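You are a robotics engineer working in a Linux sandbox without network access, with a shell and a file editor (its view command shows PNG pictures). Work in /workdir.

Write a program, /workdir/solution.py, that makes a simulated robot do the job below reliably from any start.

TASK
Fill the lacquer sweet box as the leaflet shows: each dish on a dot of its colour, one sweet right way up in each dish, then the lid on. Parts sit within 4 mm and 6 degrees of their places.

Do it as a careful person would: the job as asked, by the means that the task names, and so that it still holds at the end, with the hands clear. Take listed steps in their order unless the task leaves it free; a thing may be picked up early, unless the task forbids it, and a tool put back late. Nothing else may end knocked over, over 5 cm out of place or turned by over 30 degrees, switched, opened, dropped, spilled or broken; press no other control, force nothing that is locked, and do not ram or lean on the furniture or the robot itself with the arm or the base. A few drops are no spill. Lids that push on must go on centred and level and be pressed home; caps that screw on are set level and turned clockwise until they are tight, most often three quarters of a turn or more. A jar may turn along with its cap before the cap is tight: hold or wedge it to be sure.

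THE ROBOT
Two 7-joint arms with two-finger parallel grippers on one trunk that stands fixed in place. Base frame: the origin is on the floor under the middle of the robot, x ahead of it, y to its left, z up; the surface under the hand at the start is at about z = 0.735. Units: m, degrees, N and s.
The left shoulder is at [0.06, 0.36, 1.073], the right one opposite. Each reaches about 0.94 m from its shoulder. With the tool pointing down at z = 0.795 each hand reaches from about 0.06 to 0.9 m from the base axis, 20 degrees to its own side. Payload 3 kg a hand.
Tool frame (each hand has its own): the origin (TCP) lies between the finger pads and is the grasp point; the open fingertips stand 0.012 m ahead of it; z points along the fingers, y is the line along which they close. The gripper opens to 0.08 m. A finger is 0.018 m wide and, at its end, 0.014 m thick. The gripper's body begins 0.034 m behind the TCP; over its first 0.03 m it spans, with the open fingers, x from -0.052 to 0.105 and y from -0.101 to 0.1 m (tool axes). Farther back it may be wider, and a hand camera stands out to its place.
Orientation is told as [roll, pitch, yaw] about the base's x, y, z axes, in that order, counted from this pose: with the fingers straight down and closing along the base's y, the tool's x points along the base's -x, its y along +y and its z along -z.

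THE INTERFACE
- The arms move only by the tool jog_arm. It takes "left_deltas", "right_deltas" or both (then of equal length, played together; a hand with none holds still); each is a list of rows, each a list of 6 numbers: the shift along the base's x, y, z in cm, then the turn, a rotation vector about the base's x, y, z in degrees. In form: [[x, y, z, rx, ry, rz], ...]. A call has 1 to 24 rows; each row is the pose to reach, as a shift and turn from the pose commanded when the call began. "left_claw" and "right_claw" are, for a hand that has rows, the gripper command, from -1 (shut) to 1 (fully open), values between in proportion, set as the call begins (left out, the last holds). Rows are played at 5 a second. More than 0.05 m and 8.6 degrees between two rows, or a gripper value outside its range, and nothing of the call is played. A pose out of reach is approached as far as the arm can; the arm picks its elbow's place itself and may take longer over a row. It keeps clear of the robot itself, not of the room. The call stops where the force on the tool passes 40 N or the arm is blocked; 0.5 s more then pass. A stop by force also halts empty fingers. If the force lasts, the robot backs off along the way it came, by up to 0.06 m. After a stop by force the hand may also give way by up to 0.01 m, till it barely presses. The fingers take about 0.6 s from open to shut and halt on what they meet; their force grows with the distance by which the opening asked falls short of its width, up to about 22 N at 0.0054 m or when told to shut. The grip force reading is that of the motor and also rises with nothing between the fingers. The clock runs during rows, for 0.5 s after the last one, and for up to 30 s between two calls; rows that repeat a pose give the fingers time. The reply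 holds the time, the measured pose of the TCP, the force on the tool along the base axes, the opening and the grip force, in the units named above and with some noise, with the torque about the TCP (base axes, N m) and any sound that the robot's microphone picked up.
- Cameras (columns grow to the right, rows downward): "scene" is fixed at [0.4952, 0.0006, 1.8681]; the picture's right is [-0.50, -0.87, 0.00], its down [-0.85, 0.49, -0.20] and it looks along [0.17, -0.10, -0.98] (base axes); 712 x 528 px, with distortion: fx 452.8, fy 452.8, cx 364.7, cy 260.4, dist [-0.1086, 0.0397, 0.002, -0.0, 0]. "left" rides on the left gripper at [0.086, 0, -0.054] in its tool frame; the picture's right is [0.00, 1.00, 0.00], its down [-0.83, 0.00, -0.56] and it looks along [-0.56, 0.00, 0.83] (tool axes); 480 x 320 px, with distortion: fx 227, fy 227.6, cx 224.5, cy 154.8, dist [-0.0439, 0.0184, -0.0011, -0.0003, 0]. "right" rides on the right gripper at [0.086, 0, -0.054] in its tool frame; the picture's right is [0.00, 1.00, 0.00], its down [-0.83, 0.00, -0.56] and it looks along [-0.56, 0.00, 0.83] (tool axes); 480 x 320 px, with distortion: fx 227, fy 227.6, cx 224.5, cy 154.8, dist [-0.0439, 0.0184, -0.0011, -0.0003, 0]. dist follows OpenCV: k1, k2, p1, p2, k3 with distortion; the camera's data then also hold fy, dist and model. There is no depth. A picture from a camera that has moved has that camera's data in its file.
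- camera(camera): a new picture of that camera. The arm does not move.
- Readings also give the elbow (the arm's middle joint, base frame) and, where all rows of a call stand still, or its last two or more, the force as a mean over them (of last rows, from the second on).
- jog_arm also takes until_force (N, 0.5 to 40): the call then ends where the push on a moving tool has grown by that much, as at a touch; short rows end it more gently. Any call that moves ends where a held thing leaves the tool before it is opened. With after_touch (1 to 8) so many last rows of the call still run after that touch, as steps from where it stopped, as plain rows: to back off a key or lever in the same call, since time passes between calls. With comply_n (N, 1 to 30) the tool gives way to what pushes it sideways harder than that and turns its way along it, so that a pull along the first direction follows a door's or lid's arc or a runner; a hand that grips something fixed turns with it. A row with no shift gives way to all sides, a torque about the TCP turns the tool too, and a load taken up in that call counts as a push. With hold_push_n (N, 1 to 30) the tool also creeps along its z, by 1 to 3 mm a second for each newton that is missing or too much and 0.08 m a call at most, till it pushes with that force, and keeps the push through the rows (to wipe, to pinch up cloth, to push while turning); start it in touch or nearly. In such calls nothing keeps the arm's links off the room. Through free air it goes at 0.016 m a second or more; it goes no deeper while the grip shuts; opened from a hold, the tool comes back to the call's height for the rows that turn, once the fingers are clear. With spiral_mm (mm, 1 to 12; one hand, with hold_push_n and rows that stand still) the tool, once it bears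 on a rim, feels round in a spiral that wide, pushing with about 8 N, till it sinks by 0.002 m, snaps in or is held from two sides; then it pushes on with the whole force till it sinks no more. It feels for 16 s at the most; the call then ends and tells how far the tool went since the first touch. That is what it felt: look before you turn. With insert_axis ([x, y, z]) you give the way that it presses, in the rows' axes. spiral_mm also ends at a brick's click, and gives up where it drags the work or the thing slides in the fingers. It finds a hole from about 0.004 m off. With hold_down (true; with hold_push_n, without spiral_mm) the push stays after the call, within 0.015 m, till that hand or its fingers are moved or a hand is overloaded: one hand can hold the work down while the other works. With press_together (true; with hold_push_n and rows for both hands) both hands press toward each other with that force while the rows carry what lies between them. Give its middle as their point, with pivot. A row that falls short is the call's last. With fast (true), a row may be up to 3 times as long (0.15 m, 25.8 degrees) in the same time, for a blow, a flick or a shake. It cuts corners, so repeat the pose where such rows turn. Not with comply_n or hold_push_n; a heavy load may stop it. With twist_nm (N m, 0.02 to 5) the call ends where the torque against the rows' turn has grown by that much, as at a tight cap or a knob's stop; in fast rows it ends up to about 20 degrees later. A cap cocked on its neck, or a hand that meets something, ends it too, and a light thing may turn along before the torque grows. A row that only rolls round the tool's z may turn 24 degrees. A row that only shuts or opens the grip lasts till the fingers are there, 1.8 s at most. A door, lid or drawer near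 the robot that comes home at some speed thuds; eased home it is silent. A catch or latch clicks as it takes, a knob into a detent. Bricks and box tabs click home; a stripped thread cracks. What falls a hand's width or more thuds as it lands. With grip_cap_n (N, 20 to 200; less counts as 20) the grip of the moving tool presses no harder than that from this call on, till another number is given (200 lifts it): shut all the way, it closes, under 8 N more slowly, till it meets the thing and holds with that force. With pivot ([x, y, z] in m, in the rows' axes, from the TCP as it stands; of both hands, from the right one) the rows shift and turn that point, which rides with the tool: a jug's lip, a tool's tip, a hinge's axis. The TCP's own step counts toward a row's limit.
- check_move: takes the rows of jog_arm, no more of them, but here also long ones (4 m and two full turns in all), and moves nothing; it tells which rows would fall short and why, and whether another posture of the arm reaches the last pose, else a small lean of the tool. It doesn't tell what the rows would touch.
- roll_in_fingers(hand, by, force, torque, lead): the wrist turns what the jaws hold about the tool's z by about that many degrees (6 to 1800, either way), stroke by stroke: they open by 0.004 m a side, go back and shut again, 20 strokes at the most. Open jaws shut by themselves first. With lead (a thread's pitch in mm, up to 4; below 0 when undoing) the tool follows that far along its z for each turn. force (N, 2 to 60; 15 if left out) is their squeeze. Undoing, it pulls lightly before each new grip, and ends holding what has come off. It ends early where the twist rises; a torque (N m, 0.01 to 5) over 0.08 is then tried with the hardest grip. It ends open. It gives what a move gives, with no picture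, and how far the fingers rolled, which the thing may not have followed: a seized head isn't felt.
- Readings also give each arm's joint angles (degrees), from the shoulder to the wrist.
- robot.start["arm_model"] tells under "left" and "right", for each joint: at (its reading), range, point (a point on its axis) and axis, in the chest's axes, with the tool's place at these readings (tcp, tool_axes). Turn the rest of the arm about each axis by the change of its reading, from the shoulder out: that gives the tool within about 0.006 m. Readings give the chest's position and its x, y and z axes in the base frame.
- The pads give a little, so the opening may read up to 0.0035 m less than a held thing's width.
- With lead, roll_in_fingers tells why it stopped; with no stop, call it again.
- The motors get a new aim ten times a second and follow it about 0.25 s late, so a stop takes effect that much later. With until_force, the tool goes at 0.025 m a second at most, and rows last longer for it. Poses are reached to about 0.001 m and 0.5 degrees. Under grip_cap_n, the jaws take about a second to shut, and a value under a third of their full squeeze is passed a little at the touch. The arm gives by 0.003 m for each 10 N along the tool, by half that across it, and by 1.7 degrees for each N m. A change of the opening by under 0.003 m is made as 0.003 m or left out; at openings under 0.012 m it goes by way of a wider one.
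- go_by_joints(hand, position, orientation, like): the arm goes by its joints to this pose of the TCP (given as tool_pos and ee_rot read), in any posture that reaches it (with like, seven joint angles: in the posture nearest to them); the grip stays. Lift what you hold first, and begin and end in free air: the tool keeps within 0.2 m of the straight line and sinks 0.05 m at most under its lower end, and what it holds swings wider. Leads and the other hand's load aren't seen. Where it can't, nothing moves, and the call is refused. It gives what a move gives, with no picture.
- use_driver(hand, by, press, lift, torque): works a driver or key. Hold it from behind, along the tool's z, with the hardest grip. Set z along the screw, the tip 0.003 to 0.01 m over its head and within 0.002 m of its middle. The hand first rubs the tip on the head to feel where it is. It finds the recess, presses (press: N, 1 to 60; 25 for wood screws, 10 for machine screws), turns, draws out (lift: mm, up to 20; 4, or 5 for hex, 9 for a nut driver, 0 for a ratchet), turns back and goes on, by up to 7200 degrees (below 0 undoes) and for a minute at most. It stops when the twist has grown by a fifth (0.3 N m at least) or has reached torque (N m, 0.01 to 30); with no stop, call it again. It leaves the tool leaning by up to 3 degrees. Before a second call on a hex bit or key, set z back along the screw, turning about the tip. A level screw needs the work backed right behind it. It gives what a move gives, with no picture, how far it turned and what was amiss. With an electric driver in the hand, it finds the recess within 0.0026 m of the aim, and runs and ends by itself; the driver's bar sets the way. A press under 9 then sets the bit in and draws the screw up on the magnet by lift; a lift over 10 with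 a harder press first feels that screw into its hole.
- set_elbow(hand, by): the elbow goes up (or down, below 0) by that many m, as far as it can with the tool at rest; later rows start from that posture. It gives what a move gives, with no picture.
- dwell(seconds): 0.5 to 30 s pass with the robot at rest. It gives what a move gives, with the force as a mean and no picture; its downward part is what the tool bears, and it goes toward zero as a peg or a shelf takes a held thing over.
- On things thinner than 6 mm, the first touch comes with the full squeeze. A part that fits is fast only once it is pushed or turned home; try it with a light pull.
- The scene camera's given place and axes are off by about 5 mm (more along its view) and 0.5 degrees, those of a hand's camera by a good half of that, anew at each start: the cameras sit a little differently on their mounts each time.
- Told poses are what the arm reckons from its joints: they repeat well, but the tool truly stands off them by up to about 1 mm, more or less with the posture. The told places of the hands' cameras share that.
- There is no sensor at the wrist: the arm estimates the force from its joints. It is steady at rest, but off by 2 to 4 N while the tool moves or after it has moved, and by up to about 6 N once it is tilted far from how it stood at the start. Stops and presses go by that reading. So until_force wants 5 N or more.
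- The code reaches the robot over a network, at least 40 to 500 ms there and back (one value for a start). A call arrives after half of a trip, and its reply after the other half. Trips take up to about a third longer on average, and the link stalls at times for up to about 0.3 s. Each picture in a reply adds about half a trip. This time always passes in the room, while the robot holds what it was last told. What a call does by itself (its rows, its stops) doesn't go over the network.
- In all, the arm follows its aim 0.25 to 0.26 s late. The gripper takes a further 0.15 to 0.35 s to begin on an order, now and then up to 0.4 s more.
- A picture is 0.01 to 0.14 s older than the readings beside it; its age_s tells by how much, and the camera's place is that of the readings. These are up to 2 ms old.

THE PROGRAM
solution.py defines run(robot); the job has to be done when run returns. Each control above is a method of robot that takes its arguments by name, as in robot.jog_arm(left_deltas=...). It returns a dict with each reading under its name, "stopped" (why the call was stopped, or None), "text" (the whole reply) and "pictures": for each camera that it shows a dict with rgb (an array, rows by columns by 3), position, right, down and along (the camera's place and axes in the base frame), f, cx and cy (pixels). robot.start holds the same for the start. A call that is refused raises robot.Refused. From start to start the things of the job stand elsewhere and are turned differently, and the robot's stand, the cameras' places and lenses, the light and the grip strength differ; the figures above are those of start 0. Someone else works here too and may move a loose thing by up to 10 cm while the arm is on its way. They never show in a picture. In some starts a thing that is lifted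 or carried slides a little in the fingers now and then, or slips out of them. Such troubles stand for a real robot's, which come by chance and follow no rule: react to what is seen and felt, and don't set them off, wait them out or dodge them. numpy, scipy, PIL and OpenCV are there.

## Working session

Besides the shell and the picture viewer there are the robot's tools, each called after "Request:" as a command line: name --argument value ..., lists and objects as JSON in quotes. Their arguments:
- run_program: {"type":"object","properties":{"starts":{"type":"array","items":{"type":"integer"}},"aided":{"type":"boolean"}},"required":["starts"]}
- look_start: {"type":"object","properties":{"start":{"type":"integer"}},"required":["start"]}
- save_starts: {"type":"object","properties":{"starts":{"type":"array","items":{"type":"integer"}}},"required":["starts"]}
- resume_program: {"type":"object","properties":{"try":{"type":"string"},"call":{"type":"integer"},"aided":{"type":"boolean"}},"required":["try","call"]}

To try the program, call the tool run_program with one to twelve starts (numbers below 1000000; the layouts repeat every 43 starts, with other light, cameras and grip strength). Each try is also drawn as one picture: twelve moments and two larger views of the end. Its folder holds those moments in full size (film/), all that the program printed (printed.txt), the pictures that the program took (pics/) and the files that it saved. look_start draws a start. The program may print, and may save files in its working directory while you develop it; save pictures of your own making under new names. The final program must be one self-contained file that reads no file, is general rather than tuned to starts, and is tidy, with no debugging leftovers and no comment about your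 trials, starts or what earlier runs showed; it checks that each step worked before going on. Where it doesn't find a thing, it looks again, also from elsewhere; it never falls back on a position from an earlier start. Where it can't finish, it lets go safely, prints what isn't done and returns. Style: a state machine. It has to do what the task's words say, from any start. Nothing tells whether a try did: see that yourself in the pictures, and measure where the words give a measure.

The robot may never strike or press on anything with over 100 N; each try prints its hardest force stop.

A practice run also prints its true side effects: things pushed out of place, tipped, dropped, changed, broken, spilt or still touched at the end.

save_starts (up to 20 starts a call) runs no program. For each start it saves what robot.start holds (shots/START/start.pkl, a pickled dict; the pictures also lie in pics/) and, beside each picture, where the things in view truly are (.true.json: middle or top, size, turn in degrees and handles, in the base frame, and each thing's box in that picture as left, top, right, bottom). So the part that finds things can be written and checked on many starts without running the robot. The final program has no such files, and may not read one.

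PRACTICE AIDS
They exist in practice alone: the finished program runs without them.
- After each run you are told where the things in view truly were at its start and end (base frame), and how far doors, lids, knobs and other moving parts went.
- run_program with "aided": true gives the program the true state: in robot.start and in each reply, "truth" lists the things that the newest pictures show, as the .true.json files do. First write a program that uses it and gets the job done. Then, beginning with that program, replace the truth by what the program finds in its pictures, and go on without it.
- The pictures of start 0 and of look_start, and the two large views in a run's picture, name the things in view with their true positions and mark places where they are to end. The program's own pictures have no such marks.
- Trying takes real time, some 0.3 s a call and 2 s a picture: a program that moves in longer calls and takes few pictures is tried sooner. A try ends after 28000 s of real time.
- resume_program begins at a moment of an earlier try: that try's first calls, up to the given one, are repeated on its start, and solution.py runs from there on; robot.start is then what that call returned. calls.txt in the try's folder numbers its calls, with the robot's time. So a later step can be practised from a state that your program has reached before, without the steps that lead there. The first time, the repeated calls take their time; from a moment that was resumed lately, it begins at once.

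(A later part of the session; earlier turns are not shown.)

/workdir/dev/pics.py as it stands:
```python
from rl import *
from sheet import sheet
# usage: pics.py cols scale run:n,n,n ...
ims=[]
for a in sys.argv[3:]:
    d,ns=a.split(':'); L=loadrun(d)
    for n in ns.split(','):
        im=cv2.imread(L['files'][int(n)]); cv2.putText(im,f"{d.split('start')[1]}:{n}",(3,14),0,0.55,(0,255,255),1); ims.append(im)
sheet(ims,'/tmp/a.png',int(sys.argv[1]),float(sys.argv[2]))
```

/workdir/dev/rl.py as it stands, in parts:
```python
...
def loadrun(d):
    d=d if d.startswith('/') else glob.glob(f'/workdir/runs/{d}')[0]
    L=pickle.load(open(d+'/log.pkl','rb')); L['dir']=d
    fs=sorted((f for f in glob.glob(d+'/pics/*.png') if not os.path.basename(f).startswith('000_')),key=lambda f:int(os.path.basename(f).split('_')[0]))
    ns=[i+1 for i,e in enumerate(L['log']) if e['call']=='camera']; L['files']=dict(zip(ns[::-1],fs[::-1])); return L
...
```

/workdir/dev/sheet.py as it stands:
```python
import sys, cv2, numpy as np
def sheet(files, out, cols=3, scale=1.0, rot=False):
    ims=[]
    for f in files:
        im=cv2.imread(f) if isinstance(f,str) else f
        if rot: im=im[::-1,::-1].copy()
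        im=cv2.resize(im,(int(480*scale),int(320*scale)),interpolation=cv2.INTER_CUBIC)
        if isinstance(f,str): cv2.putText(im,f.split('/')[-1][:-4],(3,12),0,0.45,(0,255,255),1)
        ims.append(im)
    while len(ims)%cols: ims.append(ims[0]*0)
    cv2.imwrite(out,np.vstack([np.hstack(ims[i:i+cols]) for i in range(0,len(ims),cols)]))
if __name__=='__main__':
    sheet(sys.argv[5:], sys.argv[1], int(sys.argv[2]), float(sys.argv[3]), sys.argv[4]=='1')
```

View /tmp/a.png

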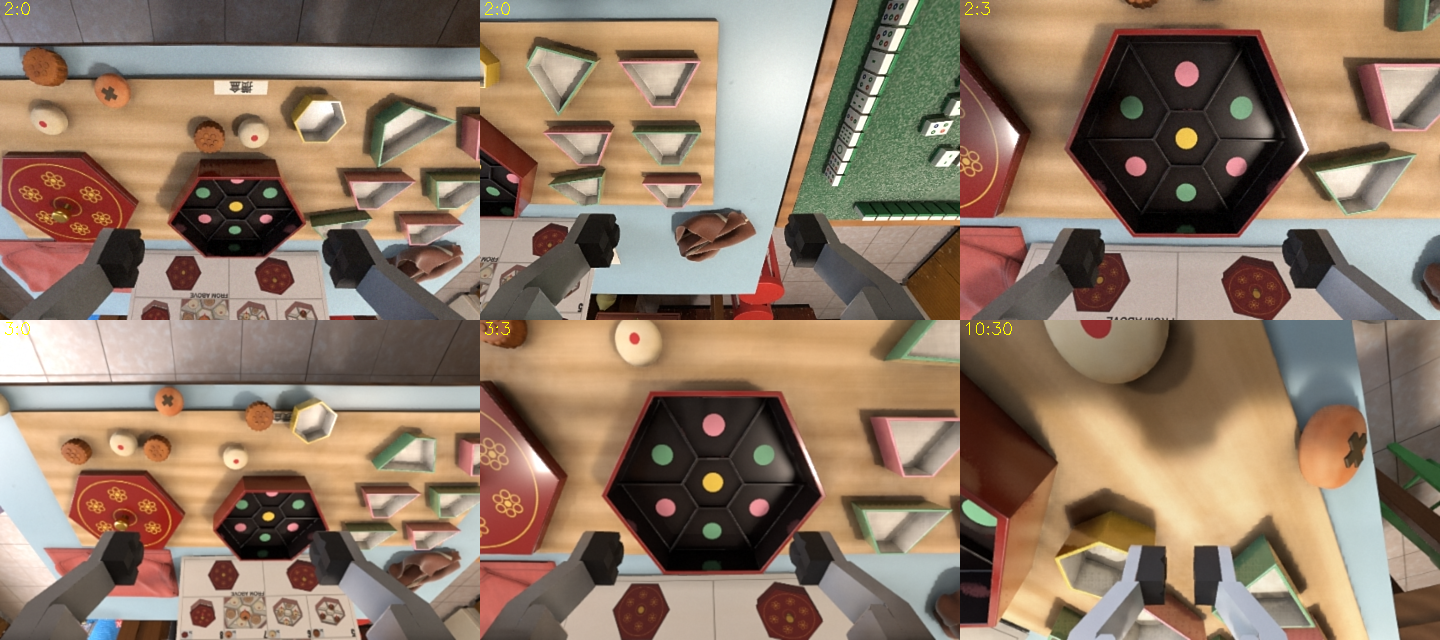

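```bash
cd /workdir/runs; f(){ sed -n "/^$2 /,/^$3 /p" $1/out.txt | cut -c1-${4:-190}; }; grep -n "plan" 016_start3/out.txt | head -4 | cut -c1-260; f 016_start3 52 68
```

```text
50:   plan right spread yellow [0.5797, -0.0862, 0.775] yaw 23.8 tilt 0.0 m 0.89 sh 1.00 | true [0.58, -0.086, 0.761] yaw 174.0 tilt 0 err [-0.3, -0.2, 0.0] -> slot 0 [0.798, -0.131, 0.781] pick [54.0, -0.0, 0.0] place [30.0, -0.0, 0.0] cost 0 cpu 0.1
79:   plan right spread pink [0.7515, 0.0991, 0.775] yaw 179.8 tilt 0.0 m 0.81 sh 1.00 | true [0.751, 0.1, 0.761] yaw -90.0 tilt 0 err [0.5, -0.9, 0.0] -> slot 4 [0.733, -0.13, 0.781] pick [90.0, 10.0, -6.0] place [90.0, 10.0, -6.0] cost 34 cpu 0.2
186:   plan right spread pink [0.7518, 0.098, 0.775] yaw 179.7 tilt 0.0 m 0.92 sh 1.00 | true [0.751, 0.099, 0.761] yaw -90.0 tilt 0 err [0.8, -1.0, 0.0] -> slot 4 [0.726, -0.13, 0.781] pick [90.0, 10.0, -6.0] place [90.0, 10.0, -6.0] cost 35 cpu 0.2
293:   plan right spread pink [0.7505, 0.0987, 0.775] yaw -179.9 tilt 0.0 m 0.90 sh 1.00 | true [0.751, 0.098, 0.761] yaw -90.0 tilt 0 err [-0.5, 0.7, 0.0] -> slot 4 [0.72, -0.13, 0.781] pick [90.0, 10.0, -6.0] place [90.0, 10.0, -6.0] cost 35 cpu 0.1
52 t=110.0 r [0.7507, 0.1008, 0.8372] [-5.9, -9.8, 89.4] F[0.2, -0.1, -1.4] o=0.0364 g=0.0
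== seat_dish (call 52)
53 t=112.3 r [0.7326, -0.1303, 0.8372] [-5.9, -10.2, 89.9] F[0.5, 1.7, -1.7] o=0.0364 g=0.1
54 camera right
   check_hand pink [0.732, -0.1305, 0.8344] yaw 179.7 tilt 1.1 m 0.93 sh 0.50 | true [0.733, -0.131, 0.82] yaw -90.0 tilt 1 err [-0.8, 0.7, 0.4]
   track_box True box [0.7972, -0.1302, 0.793] yaw -0.2 tilt 0.0 m 0.89 sh 0.30
55 t=113.9 r [0.7333, -0.1305, 0.8321] [-5.9, -10.2, 89.9] F[1.5, 0.5, -0.8] o=0.0364 g=0.1
56 t=116.1 r [0.7323, -0.1303, 0.7994] [-5.9, -10.2, 89.9] F[0.6, -0.1, -0.8] o=0.0364 g=0.0
57 t=117.8 r [0.733, -0.1301, 0.7929] [-5.9, -10.2, 90.4] F[0.7, 1.9, -1.1] o=0.0364 g=0.2
58 t=119.6 r [0.7334, -0.1301, 0.7919] [-5.8, -10.2, 90.4] F[1.0, 0.6, 1.1] o=0.0364 g=0.0 STOP stopped in row 5 (right hand): the force on the tool changed by as much as was asked; the 
59 t=125.2 r [0.7337, -0.1308, 0.7908] [-5.9, -10.0, 90.4] F[-0.3, 1.3, 2.4] o=0.0364 g=0.0
60 t=126.9 r [0.7336, -0.1305, 0.7906] [-6.0, -9.7, 90.3] F[-1.0, 0.3, -0.4] o=0.0364 g=0.0 STOP stopped in row 5 (right hand): the force on the tool changed by as much as was asked; the 
61 t=128.4 r [0.7329, -0.1303, 0.8378] [-6.2, -10.1, 90.3] F[1.4, 0.4, -2.3] o=0.0364 g=0.0
62 t=129.5 r [0.7331, -0.13, 0.8364] [-5.8, -10.4, 89.7] F[0.8, 1.7, -1.0] o=0.0364 g=0.2
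63 camera right
   check_hand pink [0.7324, -0.13, 0.8333] yaw 179.3 tilt 1.2 m 0.84 sh 0.51 | true [0.733, -0.131, 0.82] yaw -90.0 tilt 1 err [-0.4, 1.2, -0.7]
   track_box True box [0.7956, -0.1306, 0.793] yaw -0.4 tilt 0.0 m 0.87 sh 0.29
64 t=131.2 r [0.7312, -0.1304, 0.8328] [-5.5, -10.0, 90.2] F[-2.0, 0.4, 0.0] o=0.0364 g=0.0
65 t=133.5 r [0.7312, -0.1301, 0.7993] [-5.8, -10.4, 90.3] F[0.2, 0.2, 0.3] o=0.0364 g=0.1
66 t=135.3 r [0.7314, -0.1311, 0.7935] [-5.9, -10.4, 89.8] F[-0.3, 0.5, -0.5] o=0.0364 g=0.2
67 t=137.3 r [0.7324, -0.1314, 0.7914] [-5.9, -10.4, 89.7] F[1.3, -1.3, 3.3] o=0.0364 g=0.0 STOP stopped in row 6 (right hand): the force on the tool changed by as much as was asked; the 
68 t=142.9 r [0.7326, -0.1318, 0.791] [-5.9, -10.1, 89.7] F[-1.6, -1.0, 3.2] o=0.0364 g=0.0
```

```bash
cd /workdir/dev; cat > seats.py <<'E'
import re,sys,glob,os
for d in sorted(sum((glob.glob('/workdir/runs/'+a) for a in sys.argv[1:]),[])):
    out=[]; cur=None; plan=''; prev=0
    for l in open(d+'/out.txt'):
        m=re.match(r'\s+plan (\w)\w+ (\w+) (\w+) .*-> slot (\w+) .*place \[(.*)\] cost',l)
        if m: a=[int(float(x)) for x in m[5].split(',')]; plan=f'{m[3][:2]}{m[4]}'+(f'({a[0]},{a[1]},{a[2]})' if a[1] or a[2] else '')
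        if l.startswith('== '):
            if cur is not None: out.append(plan+':'+cur+('' if 'inspect' in l else '!')); cur=None
            if 'seat_dish' in l: cur=''
        elif cur is not None:
            m=re.match(r'\d+ t=([\d.]+) r \[(.*?)\]',l)
            if 'camera' in l: cur+='.'
            if m and 'STOP' in l: cur+=f"{1000*float(m[2].split(',')[2])-780:.0f} "
    print(os.path.basename(d),' '.join(out)[:600])
E
python seats.py '016_*'
```

```text
016_start10 
016_start12 ye0:. pi4(90,10,-8):.13 11 .12 12 .12 11 .13 12 .14 12 ! pi4:. pi6:. pi2(150,-10,0):. gr3:.6  gr5:. gr1(-90,-5,8):.! gr1(-90,0,10):.!
016_start17 ye0:. pi4:. pi2:. pi6:. gr3:. gr5:. gr1:.
016_start2 
016_start25 ye0:. pi4:. pi2:. pi6:. gr3:. gr5:. gr1:.
016_start3 ye0:. pi4(90,10,-6):.12 11 .11 11 .12 11 .12 11 .12 11 ! pi4(90,10,-6):.12 11 .12 11 .11 11 .12 11 .12 11 ! pi4(90,10,-6):.11 10 .12 11 .11 11 .12 11 .12 11 ! pi4(90,5,-10):.14 10 .! pi4(89,14,-6):.32 .32 .32 .32 .32 ! pi4(89,14,-6):.32 .32 .33 .33 .33 ! pi4(89,14,-8):.32 .32 .33 .33 .33 ! pi4(89,14,-6):.32 .32 .32 .32 .32 ! pi4(89,14,-8):.32 .32 .32 .32 .33 ! pi4(89,14,-8):.32 .32 .32 .32 .32 ! pi4(89,14,-8):.32 .32 .32 .32 .32 ! pi4(89,14,-8):.32 .32 .32 .32 .32 ! pi4(89,14,-8):.33 .33 .33 .33 .33 ! pi4(89,14,-8):.31 .32 .32 .32 .32 ! pi4(89,14,-10):.32 .!
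016_start4 ye0:.7 7 .7  pi4:. pi2:. pi6:. gr3:. gr5:. gr1(-91,0,6):.! gr1(-91,0,6):.17 .! gr1(-91,0,6):.22 .! gr1(-91,0,6):.32 .32 .! gr1(-91,0,3):.! gr1(-91,0,6):.
016_start5 ye0:. pi4(90,5,0):. pi2(-30,5,0):. pi6:. gr3:. gr5:. gr1(-90,0,8):.! gr1(-90,0,8):.
016_start6 ye0:. pi4:. pi2(-30,10,-6):.10 8 .10 9 .11 9 .10 8 .9 ! pi2(-29,10,-3):. pi6:. gr3:. gr5(150,14,-10):.15 .15 .15 .15 .15 ! gr5(150,14,-10):.15 .15 .15 .15 .15 ! gr5(150,14,-10):.15 .15 14 .15 15 .14 14 .15 15 ! gr5:. gr1:.! gr1:.! gr1:.! gr1:.
016_start7 ye0:. pi4:. pi2:. pi6:. gr3:. gr5(150,5,-3):. gr1:.
016_start8 ye0:. pi4:. pi6:. pi2:. gr3:. gr5(150,10,0):.6  gr1:.
016_start9 ye0:. pi4:. pi2:. pi6:. gr3:. gr5(150,5,-3):.7  gr1:.
```

```bash
cd /workdir/runs; for s in 4 5 6 12; do grep -B4 "setback: the dish and the box" 016_start$s/out.txt | grep -v "^--\|setback\| t=\|==" | cut -c1-175 | head -16; done; cd ../dev; python pics.py 3 1.0 016_start4:211,248,284 016_start5:209 016_start6:473 016_start12:354
```

```text
211 camera right
   check_hand green [0.8655, -0.2339, 0.8343] yaw -0.7 tilt 0.2 m 0.70 sh 0.50 | true [0.865, -0.233, 0.82] yaw 90.0 tilt 0 err [0.5, -1.0, 0.3]
   track_box False box [0.8004, -0.2334, 0.793] yaw -0.7 tilt 0.0 m 0.86 sh 0.78 | true [0.8, -0.233, 0.77] yaw -91.0 tilt 0 err [0.4, -0.4, 0.0]
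248 camera right
   check_hand green [0.8647, -0.234, 0.8338] yaw -1.1 tilt 0.2 m 0.60 sh 0.50 | true [0.865, -0.234, 0.82] yaw 89.0 tilt 0 err [-0.4, -0.0, -0.2]
   track_box False box [0.8002, -0.2329, 0.793] yaw -0.9 tilt 0.0 m 0.84 sh 0.12 | true [0.8, -0.233, 0.77] yaw -91.0 tilt 0 err [0.2, 0.1, 0.0]
284 camera right
   check_hand green [0.8646, -0.2346, 0.8342] yaw -0.9 tilt 0.1 m 0.71 sh 0.49 | true [0.865, -0.234, 0.82] yaw 90.0 tilt 1 err [-0.4, -0.6, 0.2]
   track_box False box [0.8002, -0.233, 0.793] yaw -0.9 tilt 0.0 m 0.91 sh 0.13 | true [0.8, -0.233, 0.77] yaw -91.0 tilt 0 err [0.2, 0.0, 0.0]
325 camera right
   check_hand green [0.8499, -0.2252, 0.8343] yaw -0.3 tilt 0.3 m 0.59 sh 0.49 | true [0.85, -0.225, 0.82] yaw 90.0 tilt 0 err [-0.1, -0.2, 0.3]
   track_box False box [0.7853, -0.2245, 0.793] yaw -0.3 tilt 0.0 m 0.62 sh 0.14 | true [0.8, -0.233, 0.77] yaw -91.0 tilt 0 err [-14.7, 8.5, 0.0]
356 camera right
   check_hand green [0.8542, -0.2273, 0.8341] yaw -0.7 tilt 0.0 m 0.69 sh 0.49 | true [0.854, -0.227, 0.82] yaw 89.0 tilt 0 err [0.2, -0.3, 0.1]
   track_box False box [0.7904, -0.2275, 0.793] yaw -0.8 tilt 0.0 m 0.54 sh 0.62 | true [0.8, -0.233, 0.77] yaw -91.0 tilt 0 err [-9.6, 5.5, 0.0]
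209 camera right
   check_hand green [0.8631, -0.18, 0.8334] yaw 0.0 tilt 0.2 m 0.68 sh 0.50 | true [0.863, -0.179, 0.819] yaw 90.0 tilt 0 err [0.0, -1.0, 0.4]
   track_box False box [0.7977, -0.18, 0.793] yaw -0.1 tilt 0.0 m 0.88 sh 0.75 | true [0.798, -0.18, 0.77] yaw -90.0 tilt 0 err [-0.3, 0.0, 0.0]
473 camera right
   check_hand green [0.815, -0.1814, 0.8337] yaw 0.1 tilt 0.2 m 0.63 sh 0.49 | true [0.815, -0.181, 0.82] yaw 90.0 tilt 0 err [-0.1, -0.5, -0.3]
   track_box False box [0.7501, -0.1823, 0.793] yaw 0.1 tilt 0.0 m 0.92 sh 0.77 | true [0.75, -0.182, 0.77] yaw -90.0 tilt 0 err [0.1, -0.3, 0.0]
504 camera right
   check_hand green [0.8145, -0.1823, 0.8344] yaw 0.3 tilt 0.2 m 0.65 sh 0.48 | true [0.815, -0.182, 0.82] yaw 90.0 tilt 0 err [-0.5, -0.4, 0.4]
   track_box False box [0.7501, -0.1823, 0.793] yaw -0.1 tilt 0.0 m 0.87 sh 0.62 | true [0.75, -0.182, 0.77] yaw -90.0 tilt 0 err [0.1, -0.3, 0.0]
535 camera right
   check_hand green [0.8147, -0.1828, 0.8346] yaw -0.6 tilt 0.0 m 0.61 sh 0.49 | true [0.815, -0.182, 0.82] yaw 90.0 tilt 0 err [-0.3, -0.8, 0.6]
   track_box False box [0.75, -0.1822, 0.793] yaw 0.1 tilt 0.0 m 0.94 sh 0.65 | true [0.75, -0.182, 0.77] yaw -90.0 tilt 0 err [-0.0, -0.2, 0.0]
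354 camera right
   check_hand green [0.8552, -0.1307, 0.8332] yaw 0.0 tilt 0.0 m 0.86 sh 0.51 | true [0.855, -0.13, 0.82] yaw 90.0 tilt 0 err [0.2, -0.7, -0.8]
   track_box False box [0.7898, -0.1302, 0.793] yaw -0.2 tilt 0.0 m 0.80 sh 0.62 | true [0.792, -0.13, 0.77] yaw -90.0 tilt 0 err [-2.2, -0.2, 0.0]
454 camera right
```

View /tmp/a.png

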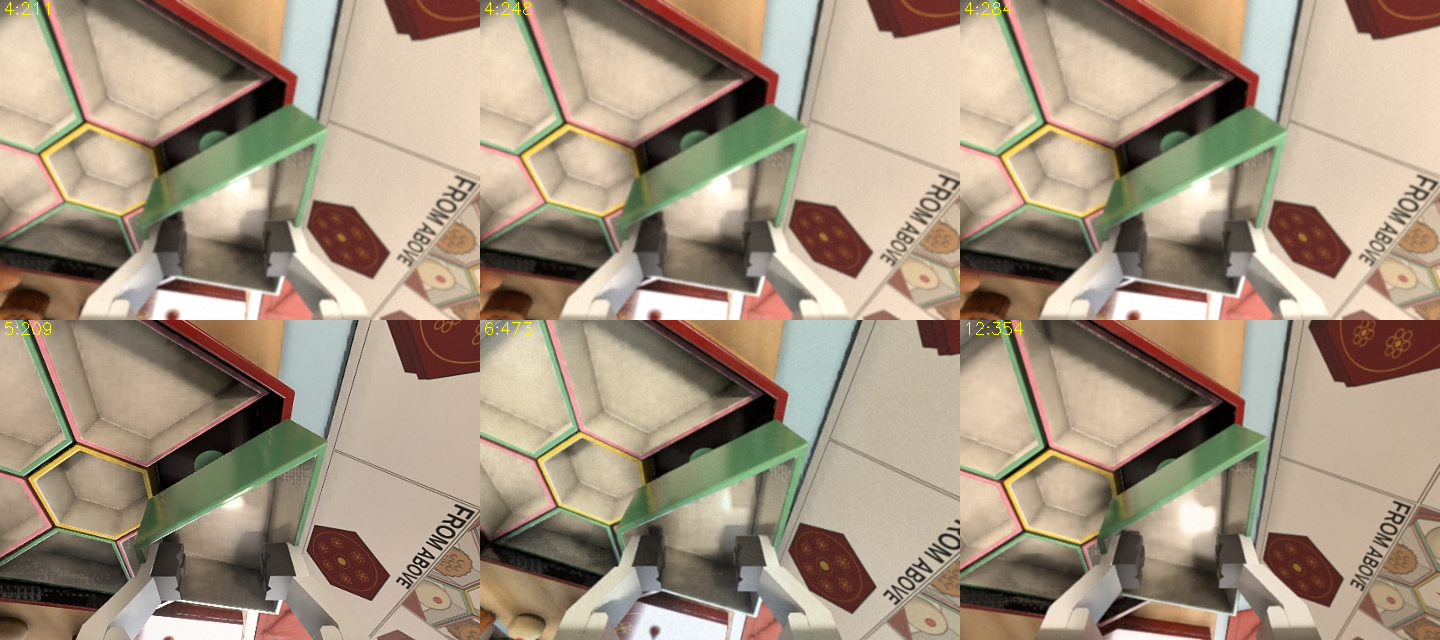

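```bash
cd /workdir/runs; f(){ sed -n "/^$2 /,/^$3 /p" $1/out.txt | grep -v "loose\|^==" | cut -c1-${4:-150}; }; f 016_start12 49 53; echo; f 016_start12 325 328; echo;  f 016_start12 351 359; echo; f 016_start12 379 382; echo; for s in 3 4 5 6 12; do grep -A1 "^== seat_dish" 016_start$s/out.txt | grep " t=" | awk '{print $7,$8,$(NF-1)}' | tr -d '[],' | awk '{printf "(%.0f,%.0f)%s ",$1,$2,substr($3,5)}' | cut -c1-300; echo; done
```

```text
49 t=104.0 r [0.752, 0.1002, 0.8031] [-9.7, -5.3, 90.0] F[-0.4, 0.2, 0.8] o=0.0123 g=0.1
50 t=106.5 r [0.7518, 0.0998, 0.7774] [-10.1, -5.1, 90.1] F[-0.5, -0.7, 1.4] o=0.0123 g=0.1
51 t=112.9 r [0.7518, 0.0998, 0.7772] [-10.1, -5.1, 89.6] F[-0.5, -0.8, 0.6] o=0.0388 g=0.1
setback: the pink part is not in the fingers
52 t=115.2 r [0.752, 0.0998, 0.7782] [-10.1, -5.1, 89.6] F[-0.2, -0.4, 0.6] o=0.0116 g=0.0
53 t=116.8 r [0.7515, 0.0995, 0.8375] [-10.1, -5.1, 89.6] F[-0.5, 0.7, 0.4] o=0.0116 g=0.1

325 t=681.3 r [0.6479, 0.1089, 0.8026] [9.7, 5.2, 89.6] F[-0.6, 0.4, 0.1] o=0.0122 g=0.1
326 t=683.7 r [0.6497, 0.109, 0.7787] [10.1, 4.9, 89.6] F[-0.3, 0.6, 1.1] o=0.0122 g=0.1
327 t=690.0 r [0.6496, 0.1091, 0.7785] [10.1, 4.9, 89.6] F[-0.3, 0.7, 0.2] o=0.0391 g=0.0
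setback: the green part is not in the fingers
328 t=692.4 r [0.6497, 0.1092, 0.7788] [10.0, 4.9, 89.6] F[-0.3, 0.4, 0.9] o=0.0122 g=0.0

351 t=746.0 r [0.6484, 0.1087, 0.8377] [8.3, 5.1, 88.9] F[-1.0, 1.0, -0.3] o=0.0344 g=0.0
352 t=750.8 r [0.8274, -0.099, 0.8373] [7.8, 5.0, -67.0] F[0.5, 1.7, -0.9] o=0.0344 g=0.0
353 t=752.4 r [0.8547, -0.1304, 0.8366] [8.0, 5.0, -90.0] F[0.4, 1.6, -0.8] o=0.0344 g=0.0
354 camera right
   check_hand green [0.8552, -0.1307, 0.8332] yaw 0.0 tilt 0.0 m 0.86 sh 0.51 | true [0.855, -0.13, 0.82] yaw 90.0 tilt 0 err [0.2, -0.7, -0.8]
   track_box False box [0.7898, -0.1302, 0.793] yaw -0.2 tilt 0.0 m 0.80 sh 0.62 | true [0.792, -0.13, 0.77] yaw -90.0 tilt 0 err [-2.2, -0.2, 0.0]
setback: the dish and the box don't show together
355 t=757.7 r [0.6754, 0.0777, 0.8384] [8.1, 4.9, 65.9] F[0.5, 1.0, -0.3] o=0.0344 g=0.1
356 t=759.2 r [0.6477, 0.1104, 0.8382] [7.8, 4.9, 88.6] F[0.1, 1.1, 0.3] o=0.0344 g=0.0
357 t=760.6 r [0.6486, 0.1088, 0.7974] [8.5, 5.1, 89.1] F[-1.0, 0.4, 1.0] o=0.0344 g=0.1
358 t=762.9 r [0.6479, 0.1098, 0.779] [7.8, 4.9, 89.0] F[0.3, -0.2, 0.0] o=0.0344 g=0.1
359 t=765.3 r [0.6479, 0.1099, 0.7789] [7.7, 4.9, 89.0] F[0.1, -0.1, 0.6] o=0.0122 g=0.1

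379 t=809.5 r [0.6474, 0.11, 0.8023] [9.9, 0.0, 89.3] F[-0.5, 0.6, 0.0] o=0.0118 g=0.1
380 t=811.9 r [0.6477, 0.1103, 0.7786] [9.9, -0.1, 89.3] F[-0.7, 0.7, 0.8] o=0.0118 g=0.1
381 t=818.2 r [0.6476, 0.1103, 0.7782] [9.9, 0.0, 89.3] F[-0.5, 0.6, -0.3] o=0.0393 g=0.0
setback: the green part is not in the fingers
382 t=820.4 r [0.6477, 0.1105, 0.7784] [10.1, 0.4, 89.3] F[-0.7, 0.8, 0.4] o=0.0118 g=0.0

(0,0)0304 (-6,-10)0364 (-6,-10)0364 (-6,-10)0364 (-10,-5)0368 (-6,-14)0364 (-6,-14)0364 (-8,-14)0364 (-6,-14)0364 (-8,-14)0368 (-8,-14)0364 (-8,-14)0364 (-8,-14)0364 (-8,-14)0368 (-8,-14)0364 (-10,-14)0376 

(0,0)0299 (0,0)0337 (-0,-0)0337 (0,0)0337 (0,0)0337 (-0,-0)0339 (6,0)0354 (6,0)0352 (6,-0)0352 (6,0)0352 (3,-0)0354 (6,0)0352 

(0,0)0294 (-0,-5)0332 (-0,-5)033 (0,0)0332 (0,0)033 (0,0)033 (8,0)0344 (8,0)0344 

(-0,0)0279 (-0,0)0316 (-6,-10)0326 (-3,-10)0326 (-0,0)032 (-0,0)032 (-10,-14)0354 (-10,-14)035 (-10,-14)0354 (-0,0)032 (0,0)032 (-0,0)032 (0,0)032 (0,0)0316 

(-0,0)0293 (-8,-10)0344 (0,0)0329 (0,0)0331 (-0,10)0331 (0,0)0331 (0,-0)0331 (8,5)0344 (10,0)0391 
```

```bash
cd /workdir/runs; g(){ grep -n "g=[12][0-9]\.\|g=[6-9]\." $1/out.txt | head -${2:-3} | cut -c1-150; }; f(){ sed -n "/^$2 /,/^$3 /p" $1/out.txt | grep -v "loose\|^==\|camera" | cut -c1-${4:-190}; }; for s in 25 7 8 6; do echo $s; grep "o=0.0[34].* g=\([12][0-9]\|[7-9]\)\." 016_start$s/out.txt | cut -c1-120 | head -5; done
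```

```text
25
176 t=375.4 r [0.5218, -0.2793, 0.7714] [-0.2, -0.3, 59.6] F[1.8, 0.8, 1.3] o=0.039 g=22.6 STOP stopped in row 4 (right 
177 t=377.3 r [0.5218, -0.2791, 0.8377] [-0.2, -0.3, 59.6] F[0.1, -1.0, -1.1] o=0.039 g=22.8
178 t=379.5 r [0.7322, -0.172, 0.8323] [-0.2, 0.0, 60.2] F[-0.1, -0.9, 1.1] o=0.039 g=22.7
180 t=381.2 r [0.7306, -0.1723, 0.8276] [-0.2, 0.0, 60.1] F[0.3, 0.3, 0.7] o=0.039 g=22.7
181 t=383.2 r [0.7303, -0.1732, 0.8029] [-0.2, 0.0, 60.1] F[-0.2, -1.1, 2.3] o=0.039 g=22.5
7
194 t=428.6 r [0.5366, -0.3274, 0.7712] [0.0, 0.0, 44.8] F[1.9, 1.4, 1.2] o=0.0392 g=26.1 STOP stopped in row 4 (right h
195 t=430.6 r [0.5363, -0.3271, 0.8378] [0.0, 0.0, 44.8] F[0.2, 1.7, -2.5] o=0.0392 g=25.8
196 t=434.0 r [0.7324, -0.1213, 0.8341] [0.0, 0.0, 44.8] F[-0.2, 0.9, -1.1] o=0.039 g=25.1
198 t=436.8 r [0.7327, -0.1213, 0.8277] [0.0, 0.0, 44.8] F[0.5, 1.4, -0.2] o=0.039 g=25.9
199 t=439.0 r [0.7313, -0.1213, 0.8023] [0.0, 0.0, 44.8] F[0.7, 0.9, 0.4] o=0.039 g=25.4
8
224 t=479.0 r [0.5114, -0.6941, 0.7614] [-0.2, -0.2, 90.1] F[-0.2, -0.3, 0.8] o=0.0433 g=10.4
225 t=480.9 r [0.5116, -0.6938, 0.8377] [-0.2, -0.2, 90.1] F[0.2, -0.3, -1.5] o=0.0433 g=10.6
226 t=483.4 r [0.6004, -0.6136, 0.8382] [0.3, 0.1, 45.2] F[-0.5, -0.4, -0.8] o=0.0433 g=10.2
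227 t=484.9 r [0.5999, -0.6152, 0.7929] [0.0, 0.1, 44.6] F[-1.7, 0.2, -0.2] o=0.0433 g=10.5
228 t=487.4 r [0.6005, -0.6141, 0.7741] [0.1, -0.4, 45.1] F[-2.2, -1.2, 1.3] o=0.0433 g=10.6
6
660 t=1230.0 r [0.5712, -0.4474, 0.7671] [0.1, -0.1, 30.2] F[1.0, 1.0, 0.2] o=0.034 g=15.4 STOP stopped in row 4 (right 
702 t=1309.1 r [0.5063, -0.6584, 0.7558] [0.1, -0.1, 15.4] F[0.8, 1.8, 1.5] o=0.032 g=10.8 STOP stopped in row 4 (right 
1096 t=2154.7 r [0.5072, -0.6588, 0.7555] [-0.3, 0.0, 15.2] F[1.2, 2.5, -1.7] o=0.0337 g=17.5 STOP stopped in row 3 (rig
```

```bash
cd /workdir/dev; python - <<'E'
from rl import *
for d,ns in (('016_start25',(175,176)),('016_start7',(194,)),('016_start6',(659,660,661,702))):
    L=loadrun(d)
    for n in ns:
        e=L['log'][n-1]; print(d,n,{k:(v if 'deltas' not in k else len(v)) for k,v in e['kw'].items()},e['reply']['stopped'],e['reply']['clock'],e['reply']['right_opening'],e['reply']['right_finger_force'])
print(L['log'][659]['reply']['text'][:900])
E
cd ../runs;  sed -n "/^173 /,/^177 /p" 016_start25/out.txt | cut -c1-170;  sed -n "/^657 /,/^662 /p" 016_start6/out.txt | cut -c1-170
```

```text
016_start25 175 {'until_force': 6.5, 'right_deltas': 8} None 373.7 0.0619 0.1
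016_start25 176 {'right_deltas': 4, 'right_claw': 0.004999999999999893} stopped in row 4 (right hand): the held thing left the tool; the commanded pose is now the measured one 375.4 0.039 22.6
016_start7 194 {'right_deltas': 4, 'right_claw': 0.004999999999999893} stopped in row 4 (right hand): the held thing left the tool; the commanded pose is now the measured one 428.6 0.0392 26.1
016_start6 659 {'until_force': 6.5, 'right_deltas': 8} None 1228.2 0.0619 0.1
016_start6 660 {'right_deltas': 4, 'right_claw': -0.10000000000000009} stopped in row 4 (right hand): the held thing left the tool; the commanded pose is now the measured one 1230.0 0.034 15.4
016_start6 661 {'right_deltas': 5} None 1231.5 0.036 0.0
016_start6 702 {'right_deltas': 4, 'right_claw': -0.10000000000000009} stopped in row 4 (right hand): the held thing left the tool; the commanded pose is now the measured one 1309.1 0.032 10.8
clock: 1230.0
left_tool_pos: [0.4002, 0.4893, 0.9824]
left_ee_rot: [0.2, 0.0, -0.1]
left_ft_force: [0.5, -0.8, 0.5]
left_mean force: [0.55, -0.68, 0.49]
left_ft_torque: [0.06, 0.19, 0.07]
left_opening: 0.0238
left_finger_force: 0.1
left_joint angles: [19.3, -32.6, -42.1, 157.5, -27.8, 51.3, 0.1]
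left_elbow: [-0.034, 0.4508, 1.3718]
right_tool_pos: [0.5712, -0.4474, 0.7671]
right_ee_rot: [0.1, -0.1, 30.2]
right_ft_force: [1.0, 1.0, 0.2]
right_mean force: [1.08, 1.07, 0.25]
right_ft_torque: [-0.23, 0.02, 0.17]
right_opening: 0.034
right_finger_force: 15.4
right_joint angles: [25.1, 34.6, -30.1, 129.0, 41.0, 25.9, -68.7]
right_elbow: [0.2929, -0.2968, 1.293]
right joints allow a turn about the tool's z of: [200.0, -210.0]
chest position: [-0.0001, -0.0003, 1.0729]
chest axes: [[1.0, 0.0, 0.0], [0.0, 1.0, 0.0], [0.0, 0.0, 1.0]]
stopped in row 4 (right hand): the held thing left the tool; the
173 camera right
   sight mooncake [0.5217, -0.2786, 0.771] yaw 0.0 tilt 0.0 m 0.80 sh 1.00 | true [0.522, -0.278, 0.759] yaw -90.0 tilt 0 err [-0.3, -0.6, 0.0]
== grasp (call 173)
174 t=371.3 r [0.522, -0.2782, 0.7958] [-0.2, 0.2, 60.2] F[0.3, -1.7, 1.5] o=0.0619 g=0.1
175 t=373.7 r [0.522, -0.279, 0.7714] [-0.2, 0.2, 59.7] F[1.1, -1.0, 2.4] o=0.0619 g=0.1
176 t=375.4 r [0.5218, -0.2793, 0.7714] [-0.2, -0.3, 59.6] F[1.8, 0.8, 1.3] o=0.039 g=22.6 STOP stopped in row 4 (right hand): the held thing left the tool; the commanded
177 t=377.3 r [0.5218, -0.2791, 0.8377] [-0.2, -0.3, 59.6] F[0.1, -1.0, -1.1] o=0.039 g=22.8
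657 camera right
   sight pastry [0.5713, -0.4476, 0.772] yaw 0.0 tilt 0.0 m 0.71 sh 1.00 | true [0.572, -0.447, 0.759] yaw -90.0 tilt 0 err [-0.7, -0.6, 0.5]
== grasp (call 657)
658 t=1226.0 r [0.5713, -0.448, 0.7939] [0.0, -0.1, 29.7] F[-1.0, 1.3, -0.7] o=0.0619 g=0.1
659 t=1228.2 r [0.5713, -0.4474, 0.7674] [0.1, -0.1, 30.2] F[1.1, 1.0, 0.3] o=0.0619 g=0.1
660 t=1230.0 r [0.5712, -0.4474, 0.7671] [0.1, -0.1, 30.2] F[1.0, 1.0, 0.2] o=0.034 g=15.4 STOP stopped in row 4 (right hand): the held thing left the tool; the commanded
661 t=1231.5 r [0.5707, -0.4478, 0.8383] [0.1, -0.1, 30.2] F[1.0, 1.0, -2.8] o=0.036 g=0.0
setback: the pastry part is not in the fingers
== let_go (call 661)
662 t=1233.2 r [0.5708, -0.4478, 0.8382] [0.1, -0.1, 30.2] F[1.2, 0.9, -2.9] o=0.05 g=0.1
```

```bash
cd /workdir; cat > solution.py <<'E'
import numpy as np
def run(robot):
    def jog(o=None,n=4,row=(0,)*6,**k):
        if o is not None: k['right_claw']=o/0.04-1
        r=robot.jog_arm(right_deltas=[list(map(float,row))]*n,**k); return r
    def s(r): return f"{1000*r['right_opening']:.1f}/{r['right_finger_force']:.0f}{'!' if r['stopped'] else ''}"
    T=0.0402
    V={'4rows':lambda:jog(T),'1row':lambda:jog(T,1),'2stage':lambda:(jog(0.046),jog(T))[1],'moving':lambda:jog(T,4,(0,0,0.002,0,0,0)),'8rows':lambda:jog(T,8)}
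    for name,f in V.items():
        out=[]
        for i in range(8):
            t0=jog(0.062,2)['clock']; a=f(); b=robot.dwell(seconds=1.0); out.append(f"{s(a)}>{s(b)}")
        print(name,round(a['clock']-t0,1),' '.join(out))
E
```

```text
(no output)
```

Request:
resume_program --try "016_start25" --call 175 --aided true

```text
start 25: the program ran to its end; ended at 609 s after 128 calls; force stops 0; side effects: sb cake5 is still touched; picture: runs/017_start25/film.png
truly, at the start (base frame, m): pink fan dish middle [0.756, 0.142, 0.761], turned -90.0 degrees; mooncake middle [0.5, -0.432, 0.759], turned -56.0 degrees; green fan dish middle [0.756, 0.0, 0.761], turned -90.0 degrees; white pastry middle [0.522, -0.205, 0.759], turned -90.0 degrees; pink fan dish middle [0.651, 0.0, 0.761], turned -90.0 degrees; mooncake middle [0.559, -0.561, 0.759], turned -90.0 degrees; green fan dish middle [0.651, 0.142, 0.761], turned -90.0 degrees; white pastry middle [0.456, -0.528, 0.754], turned 7.0 degrees; pink fan dish middle [0.548, 0.198, 0.761], turned -76.0 degrees; mooncake middle [0.522, -0.278, 0.759], turned -90.0 degrees; green fan dish middle [0.546, 0.0, 0.761], turned -90.0 degrees; white pastry middle [0.474, -0.723, 0.747], turned 89.0 degrees; yellow six-sided dish middle [0.518, -0.125, 0.761], turned -90.0 degrees; dried persimmon middle [0.522, -0.351, 0.757], turned -90.0 degrees; lacquer lid middle [0.709, -0.558, 0.768], turned 88.0 degrees; sweet box board middle [0.64, -0.23, 0.741], turned -90.0 degrees
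truly, at the end (base frame, m): pink fan dish middle [0.73, -0.287, 0.767], turned 30.0 degrees; mooncake middle [0.5, -0.432, 0.759], turned -56.0 degrees; green fan dish middle [0.763, -0.23, 0.767], turned 91.0 degrees; white pastry middle [0.522, -0.205, 0.759], turned -90.0 degrees; pink fan dish middle [0.633, -0.231, 0.767], turned -90.0 degrees; mooncake middle [0.559, -0.561, 0.759], turned -90.0 degrees; green fan dish middle [0.665, -0.175, 0.767], turned -150.0 degrees; white pastry middle [0.455, -0.528, 0.754], turned 8.0 degrees; pink fan dish middle [0.73, -0.175, 0.767], turned 150.0 degrees; mooncake middle [0.522, -0.279, 0.759], turned -92.0 degrees; green fan dish middle [0.666, -0.287, 0.767], turned -30.0 degrees; white pastry middle [0.474, -0.723, 0.747], turned 89.0 degrees; yellow six-sided dish middle [0.698, -0.231, 0.767], turned -90.0 degrees; dried persimmon middle [0.522, -0.351, 0.757], turned -90.0 degrees; lacquer lid middle [0.709, -0.558, 0.768], turned 88.0 degrees; sweet box board middle [0.64, -0.23, 0.741], turned -90.0 degrees
4rows 2.5 39.0/23!>39.0/22 39.0/23!>39.0/23 39.0/23!>39.0/23 40.8/3!>41.1/3 39.0/22!>39.0/23 39.0/23!>39.0/23 39.0/23!>39.0/22 39.0/23!>39.0/23
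1row 1.9 40.3/9!>39.0/23 39.3/24!>39.3/23 40.6/10>40.6/10 40.0/26!>39.0/23 39.3/23!>39.3/23 40.3/2!>41.1/3 40.6/2!>41.1/3 39.3/24!>39.0/24
2stage 3.9 39.0/23!>41.1/4 39.0/23!>39.3/24 40.3/2!>41.1/4 40.6/26!>41.1/4 39.0/23!>39.0/23 39.0/23!>39.0/23 40.0/0!>41.1/4 39.0/24!>39.0/23
moving 2.0 39.5/24!>39.0/24 39.0/22!>39.3/23 40.0/1!>41.1/4 39.3/24!>41.1/4 40.8/3!>41.1/4 39.5/1!>41.1/3 39.3/24!>39.0/23 40.3/27!>39.0/24
8rows 1.9 47.3/4!>39.0/23 39.0/24!>39.0/23 39.0/23!>39.0/23 39.0/23!>39.0/23 39.0/23!>39.3/24 39.0/23!>39.0/23 40.0/1!>41.1/3 39.0/23!>39.0/24
```

```bash
cd /workdir; cat > solution.py <<'E'
import numpy as np
def run(robot):
    def jog(o=None,n=4,row=(0,)*6,**k):
        if o is not None: k['right_claw']=o/0.04-1
        r=robot.jog_arm(right_deltas=[list(map(float,row))]*n,**k); return r
    def s(r): return f"{1000*r['right_opening']:.1f}/{r['right_finger_force']:.0f}{'!' if r['stopped'] else ''}"
    def test(name,f,pre=lambda:jog(0.062,2),n=6):
        out=[]
        for i in range(n):
            t0=pre()['clock']; a=f(); b=robot.dwell(seconds=1.0); out.append(f"{s(a)}>{s(b)}")
        print(name,round(a['clock']-t0,1),' '.join(out))
    T=0.0402
    test('1mm',lambda:jog(T,1,(0,0,-0.1,0,0,0)),lambda:jog(0.062,2,(0,0,0.1,0,0,0)))
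    test('3mm',lambda:jog(T,1,(0,0,-0.3,0,0,0)),lambda:jog(0.062,2,(0,0,0.3,0,0,0)))
    for t in (0.0406,0.041,0.0414,0.038): test(str(t),lambda:jog(t))
    jog(0.062,2); jog(None,2,(0,0,4,0,0,0))
    test('air',lambda:jog(T))
    jog(0.062,2); jog(None,4,(0,0,-4,0,0,0))
    test('cap',lambda:jog(T,grip_cap_n=20))
E
```

```text
(no output)
```

Request:
resume_program --try "016_start25" --call 175

```text
start 25: the program ran to its end; ended at 646 s after 148 calls; force stops 0; side effects: sb cake5 is still touched; picture: runs/018_start25/film.png
truly, at the start (base frame, m): pink fan dish middle [0.756, 0.142, 0.761], turned -90.0 degrees; mooncake middle [0.5, -0.432, 0.759], turned -56.0 degrees; green fan dish middle [0.756, 0.0, 0.761], turned -90.0 degrees; white pastry middle [0.522, -0.205, 0.759], turned -90.0 degrees; pink fan dish middle [0.651, 0.0, 0.761], turned -90.0 degrees; mooncake middle [0.559, -0.561, 0.759], turned -90.0 degrees; green fan dish middle [0.651, 0.142, 0.761], turned -90.0 degrees; white pastry middle [0.456, -0.528, 0.754], turned 7.0 degrees; pink fan dish middle [0.548, 0.198, 0.761], turned -76.0 degrees; mooncake middle [0.522, -0.278, 0.759], turned -90.0 degrees; green fan dish middle [0.546, 0.0, 0.761], turned -90.0 degrees; white pastry middle [0.474, -0.723, 0.747], turned 89.0 degrees; yellow six-sided dish middle [0.518, -0.125, 0.761], turned -90.0 degrees; dried persimmon middle [0.522, -0.351, 0.757], turned -90.0 degrees; lacquer lid middle [0.709, -0.558, 0.768], turned 88.0 degrees; sweet box board middle [0.64, -0.23, 0.741], turned -90.0 degrees
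truly, at the end (base frame, m): pink fan dish middle [0.73, -0.287, 0.767], turned 30.0 degrees; mooncake middle [0.5, -0.432, 0.759], turned -56.0 degrees; green fan dish middle [0.763, -0.23, 0.767], turned 91.0 degrees; white pastry middle [0.522, -0.205, 0.759], turned -90.0 degrees; mooncake middle [0.559, -0.561, 0.759], turned -90.0 degrees; green fan dish middle [0.665, -0.175, 0.767], turned -150.0 degrees; white pastry middle [0.455, -0.528, 0.754], turned 8.0 degrees; pink fan dish middle [0.73, -0.175, 0.767], turned 150.0 degrees; mooncake middle [0.522, -0.278, 0.759], turned -92.0 degrees; green fan dish middle [0.666, -0.287, 0.767], turned -30.0 degrees; white pastry middle [0.474, -0.723, 0.747], turned 89.0 degrees; yellow six-sided dish middle [0.698, -0.231, 0.767], turned -90.0 degrees; dried persimmon middle [0.522, -0.351, 0.757], turned -90.0 degrees; lacquer lid middle [0.709, -0.558, 0.768], turned 88.0 degrees; sweet box board middle [0.64, -0.23, 0.741], turned -90.0 degrees; lacquer sweet box middle [0.698, -0.23, 0.77], turned -90.0 degrees
1mm 1.6 40.3/9>39.0/23 39.5/24>39.0/23 40.3/10>39.3/24 39.0/23!>39.0/23 39.0/22!>39.0/23 39.0/23!>39.0/23
3mm 1.5 39.0/23!>39.0/23 40.8/4!>41.1/3 41.1/3>41.1/3 39.0/23!>39.0/23 39.0/23!>39.0/23 39.5/24>39.0/23
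0.0406 2.0 39.0/23!>39.0/23 41.1/3>41.1/2 41.1/2>41.1/2 41.1/2>41.1/2 41.1/3>41.1/3 41.1/3>41.1/3
0.041 2.2 39.3/22>39.3/22 39.3/22>39.3/22 39.3/22>39.3/21 39.3/22>39.3/22 39.3/21>39.3/21 39.3/21>39.3/22
0.0414 2.0 41.6/0>41.6/1 41.6/1>41.6/0 41.9/0>41.9/1 41.9/0>41.9/0 41.9/0>41.9/0 41.9/0>41.9/0
0.038 2.0 40.0/11>40.0/11 40.0/11>40.0/11 40.0/11>40.0/12 40.0/12>40.0/11 40.0/11>40.0/11 40.0/11>40.0/11
air 2.0 40.0/0>40.0/0 40.0/0>40.0/0 40.0/0>40.0/0 40.0/0>40.0/0 40.0/0>40.0/0 40.0/0>40.0/0
cap 2.3 39.0/23!>39.0/23 41.1/4>41.1/4 39.0/23!>39.3/23 39.0/24!>39.0/23 41.1/4>41.1/4 39.0/23!>39.0/23
```

```bash
cd /workdir; cat > solution.py <<'E'
import numpy as np
def run(robot):
    def jog(o=None,n=4,row=(0,)*6,**k):
        if o is not None: k['right_claw']=o/0.04-1
        r=robot.jog_arm(right_deltas=[list(map(float,row))]*n,**k); return r
    def s(r): return f"{1000*r['right_opening']:.1f}/{r['right_finger_force']:.0f}{'!' if r['stopped'] else ''}"
    for t in np.arange(41.6,37.1,-0.3):
        out=[]
        for o in (0.062,0.062,0.055,0.055,0.047,0.047):
            jog(o,2); a=jog(t/1000); out.append(s(a))
            if a['stopped']: out[-1]+=s(robot.dwell(seconds=0.6))
        print(round(t,1),' '.join(out))
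E
grep -n -A4 "^== grasp" runs/016_start5/out.txt | grep "o=0.041" | head -2 | cut -c1-120;  grep -n -A4 "^== grasp" runs/016_start6/out.txt | grep "o=0.03[42] " | head -3 | cut -c1-120; sed -n "/^229 /,/^232 /p" runs/016_start25/out.txt | cut -c1-150
```

```text
412-255 t=502.5 r [0.5844, -0.6246, 0.7715] [-0.2, 0.1, 14.6] F[-0.4, 0.8, -0.9] o=0.0412 g=4.6
413-256 t=504.2 r [0.5839, -0.6251, 0.8374] [-0.2, 0.1, 14.5] F[-0.4, -0.2, -0.5] o=0.0412 g=4.3
302-181 t=362.5 l [0.8077, 0.1936, 0.7781] [0.1, -0.1, -90.0] F[-0.5, 0.7, -0.7] o=0.032 g=0.0
303-182 t=363.9 l [0.8077, 0.1935, 0.8383] [0.1, -0.1, -90.0] F[1.2, 0.5, -1.2] o=0.032 g=0.0
323-195 t=393.7 r [0.6921, 0.0597, 0.7786] [0.5, -0.1, 30.4] F[0.9, 1.5, -0.2] o=0.032 g=0.0
229 t=467.3 r [0.5215, -0.2055, 0.7928] [-0.3, 0.0, 59.9] F[-0.5, -1.5, 1.1] o=0.0619 g=0.0
230 t=469.7 r [0.5214, -0.2061, 0.7678] [0.2, 0.0, 59.9] F[-0.9, 0.0, 1.9] o=0.0619 g=0.0
231 t=471.5 r [0.5215, -0.2061, 0.7677] [0.2, 0.0, 59.9] F[-0.7, 0.2, 3.5] o=0.0315 g=13.4 STOP stopped in row 4 (right hand): the held thing left the
232 t=473.3 r [0.5211, -0.2061, 0.838] [0.2, 0.0, 59.9] F[0.2, 1.1, 1.2] o=0.0359 g=0.0
```

Request:
resume_program --try "016_start25" --call 175

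```text
start 25: the program ran to its end; ended at 734 s after 194 calls; force stops 0; side effects: sb cake5 is still touched; picture: runs/019_start25/film.png
truly, at the start (base frame, m): pink fan dish middle [0.756, 0.142, 0.761], turned -90.0 degrees; mooncake middle [0.5, -0.432, 0.759], turned -56.0 degrees; green fan dish middle [0.756, 0.0, 0.761], turned -90.0 degrees; white pastry middle [0.522, -0.205, 0.759], turned -90.0 degrees; pink fan dish middle [0.651, 0.0, 0.761], turned -90.0 degrees; mooncake middle [0.559, -0.561, 0.759], turned -90.0 degrees; green fan dish middle [0.651, 0.142, 0.761], turned -90.0 degrees; white pastry middle [0.456, -0.528, 0.754], turned 7.0 degrees; pink fan dish middle [0.548, 0.198, 0.761], turned -76.0 degrees; mooncake middle [0.522, -0.278, 0.759], turned -90.0 degrees; green fan dish middle [0.546, 0.0, 0.761], turned -90.0 degrees; white pastry middle [0.474, -0.723, 0.747], turned 89.0 degrees; yellow six-sided dish middle [0.518, -0.125, 0.761], turned -90.0 degrees; dried persimmon middle [0.522, -0.351, 0.757], turned -90.0 degrees; lacquer lid middle [0.709, -0.558, 0.768], turned 88.0 degrees; sweet box board middle [0.64, -0.23, 0.741], turned -90.0 degrees
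truly, at the end (base frame, m): pink fan dish middle [0.73, -0.287, 0.767], turned 30.0 degrees; mooncake middle [0.5, -0.432, 0.759], turned -56.0 degrees; green fan dish middle [0.763, -0.23, 0.767], turned 91.0 degrees; white pastry middle [0.522, -0.205, 0.759], turned -90.0 degrees; mooncake middle [0.559, -0.561, 0.759], turned -90.0 degrees; green fan dish middle [0.665, -0.175, 0.767], turned -150.0 degrees; white pastry middle [0.454, -0.528, 0.753], turned 8.0 degrees; pink fan dish middle [0.73, -0.175, 0.767], turned 150.0 degrees; mooncake middle [0.522, -0.279, 0.759], turned -92.0 degrees; green fan dish middle [0.666, -0.287, 0.767], turned -30.0 degrees; white pastry middle [0.474, -0.723, 0.747], turned 89.0 degrees; yellow six-sided dish middle [0.698, -0.231, 0.767], turned -90.0 degrees; dried persimmon middle [0.522, -0.351, 0.757], turned -90.0 degrees; lacquer lid middle [0.709, -0.558, 0.768], turned 88.0 degrees; sweet box board middle [0.64, -0.23, 0.741], turned -90.0 degrees; lacquer sweet box middle [0.698, -0.23, 0.77], turned -90.0 degrees
41.6 42.1/0 42.1/0 42.1/0 42.1/0 42.1/0 42.1/0
41.3 41.3/1 41.6/1 41.6/0 41.6/0 41.6/0 41.6/0
41.0 41.1/1 41.6/1 40.6/6 41.3/2 39.3/20 39.3/21
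40.7 39.0/22!39.0/22 39.0/22!39.0/22 39.3/22!39.3/22 39.3/22!39.3/22 39.3/22!39.3/23 39.3/22!39.3/22
40.4 41.1/3 41.1/3 39.0/22!39.3/22 41.1/3 41.1/3 39.0/22!39.3/23
40.1 39.0/23!39.0/23 40.6/2!41.1/4 39.0/23!39.0/23 39.0/24!39.3/24 40.6/24!39.0/24 39.0/23!39.0/23
39.8 40.8/6 40.8/6 40.8/6 40.8/6 40.8/6 40.8/6
39.5 40.8/7 40.8/6 40.8/7 40.8/6 40.8/6 40.8/6
39.2 40.6/6 40.6/9 40.6/8 40.6/8 40.3/9 40.8/6
38.9 40.3/9 40.3/10 40.6/9 40.3/9 40.3/9 40.6/8
38.6 40.3/8 40.3/8 40.3/9 40.3/8 40.3/9 40.3/10
38.3 40.3/11 40.3/11 40.3/11 40.0/11 40.3/10 40.3/11
38.0 40.3/11 40.0/11 40.0/11 40.0/10 40.3/12 40.0/12
37.7 39.8/13 40.0/14 40.0/13 40.0/13 40.0/14 39.8/13
37.4 39.8/13 40.0/14 39.8/13 40.0/13 39.8/13 39.8/13
```

```bash
cd /workdir; cat > solution.py <<'E'
import numpy as np
def run(robot):
    def jog(o=None,n=4,row=(0,)*6,**k):
        if o is not None: k['right_claw']=o/0.04-1
        r=robot.jog_arm(right_deltas=[list(map(float,row))]*n,**k); return r
    def s(r): return f"{1000*r['right_opening']:.1f}/{r['right_finger_force']:.1f}{'!' if r['stopped'] else ''}"
    for t in np.arange(44,34,-0.5):
        out=[]
        for o in (0.062,0.055,0.05):
            jog(o,2); a=jog(t/1000); out.append(s(a)+'>'+s(robot.dwell(seconds=0.8)))
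        print(round(t,1),' '.join(out))
E
```

```text
(no output)
```

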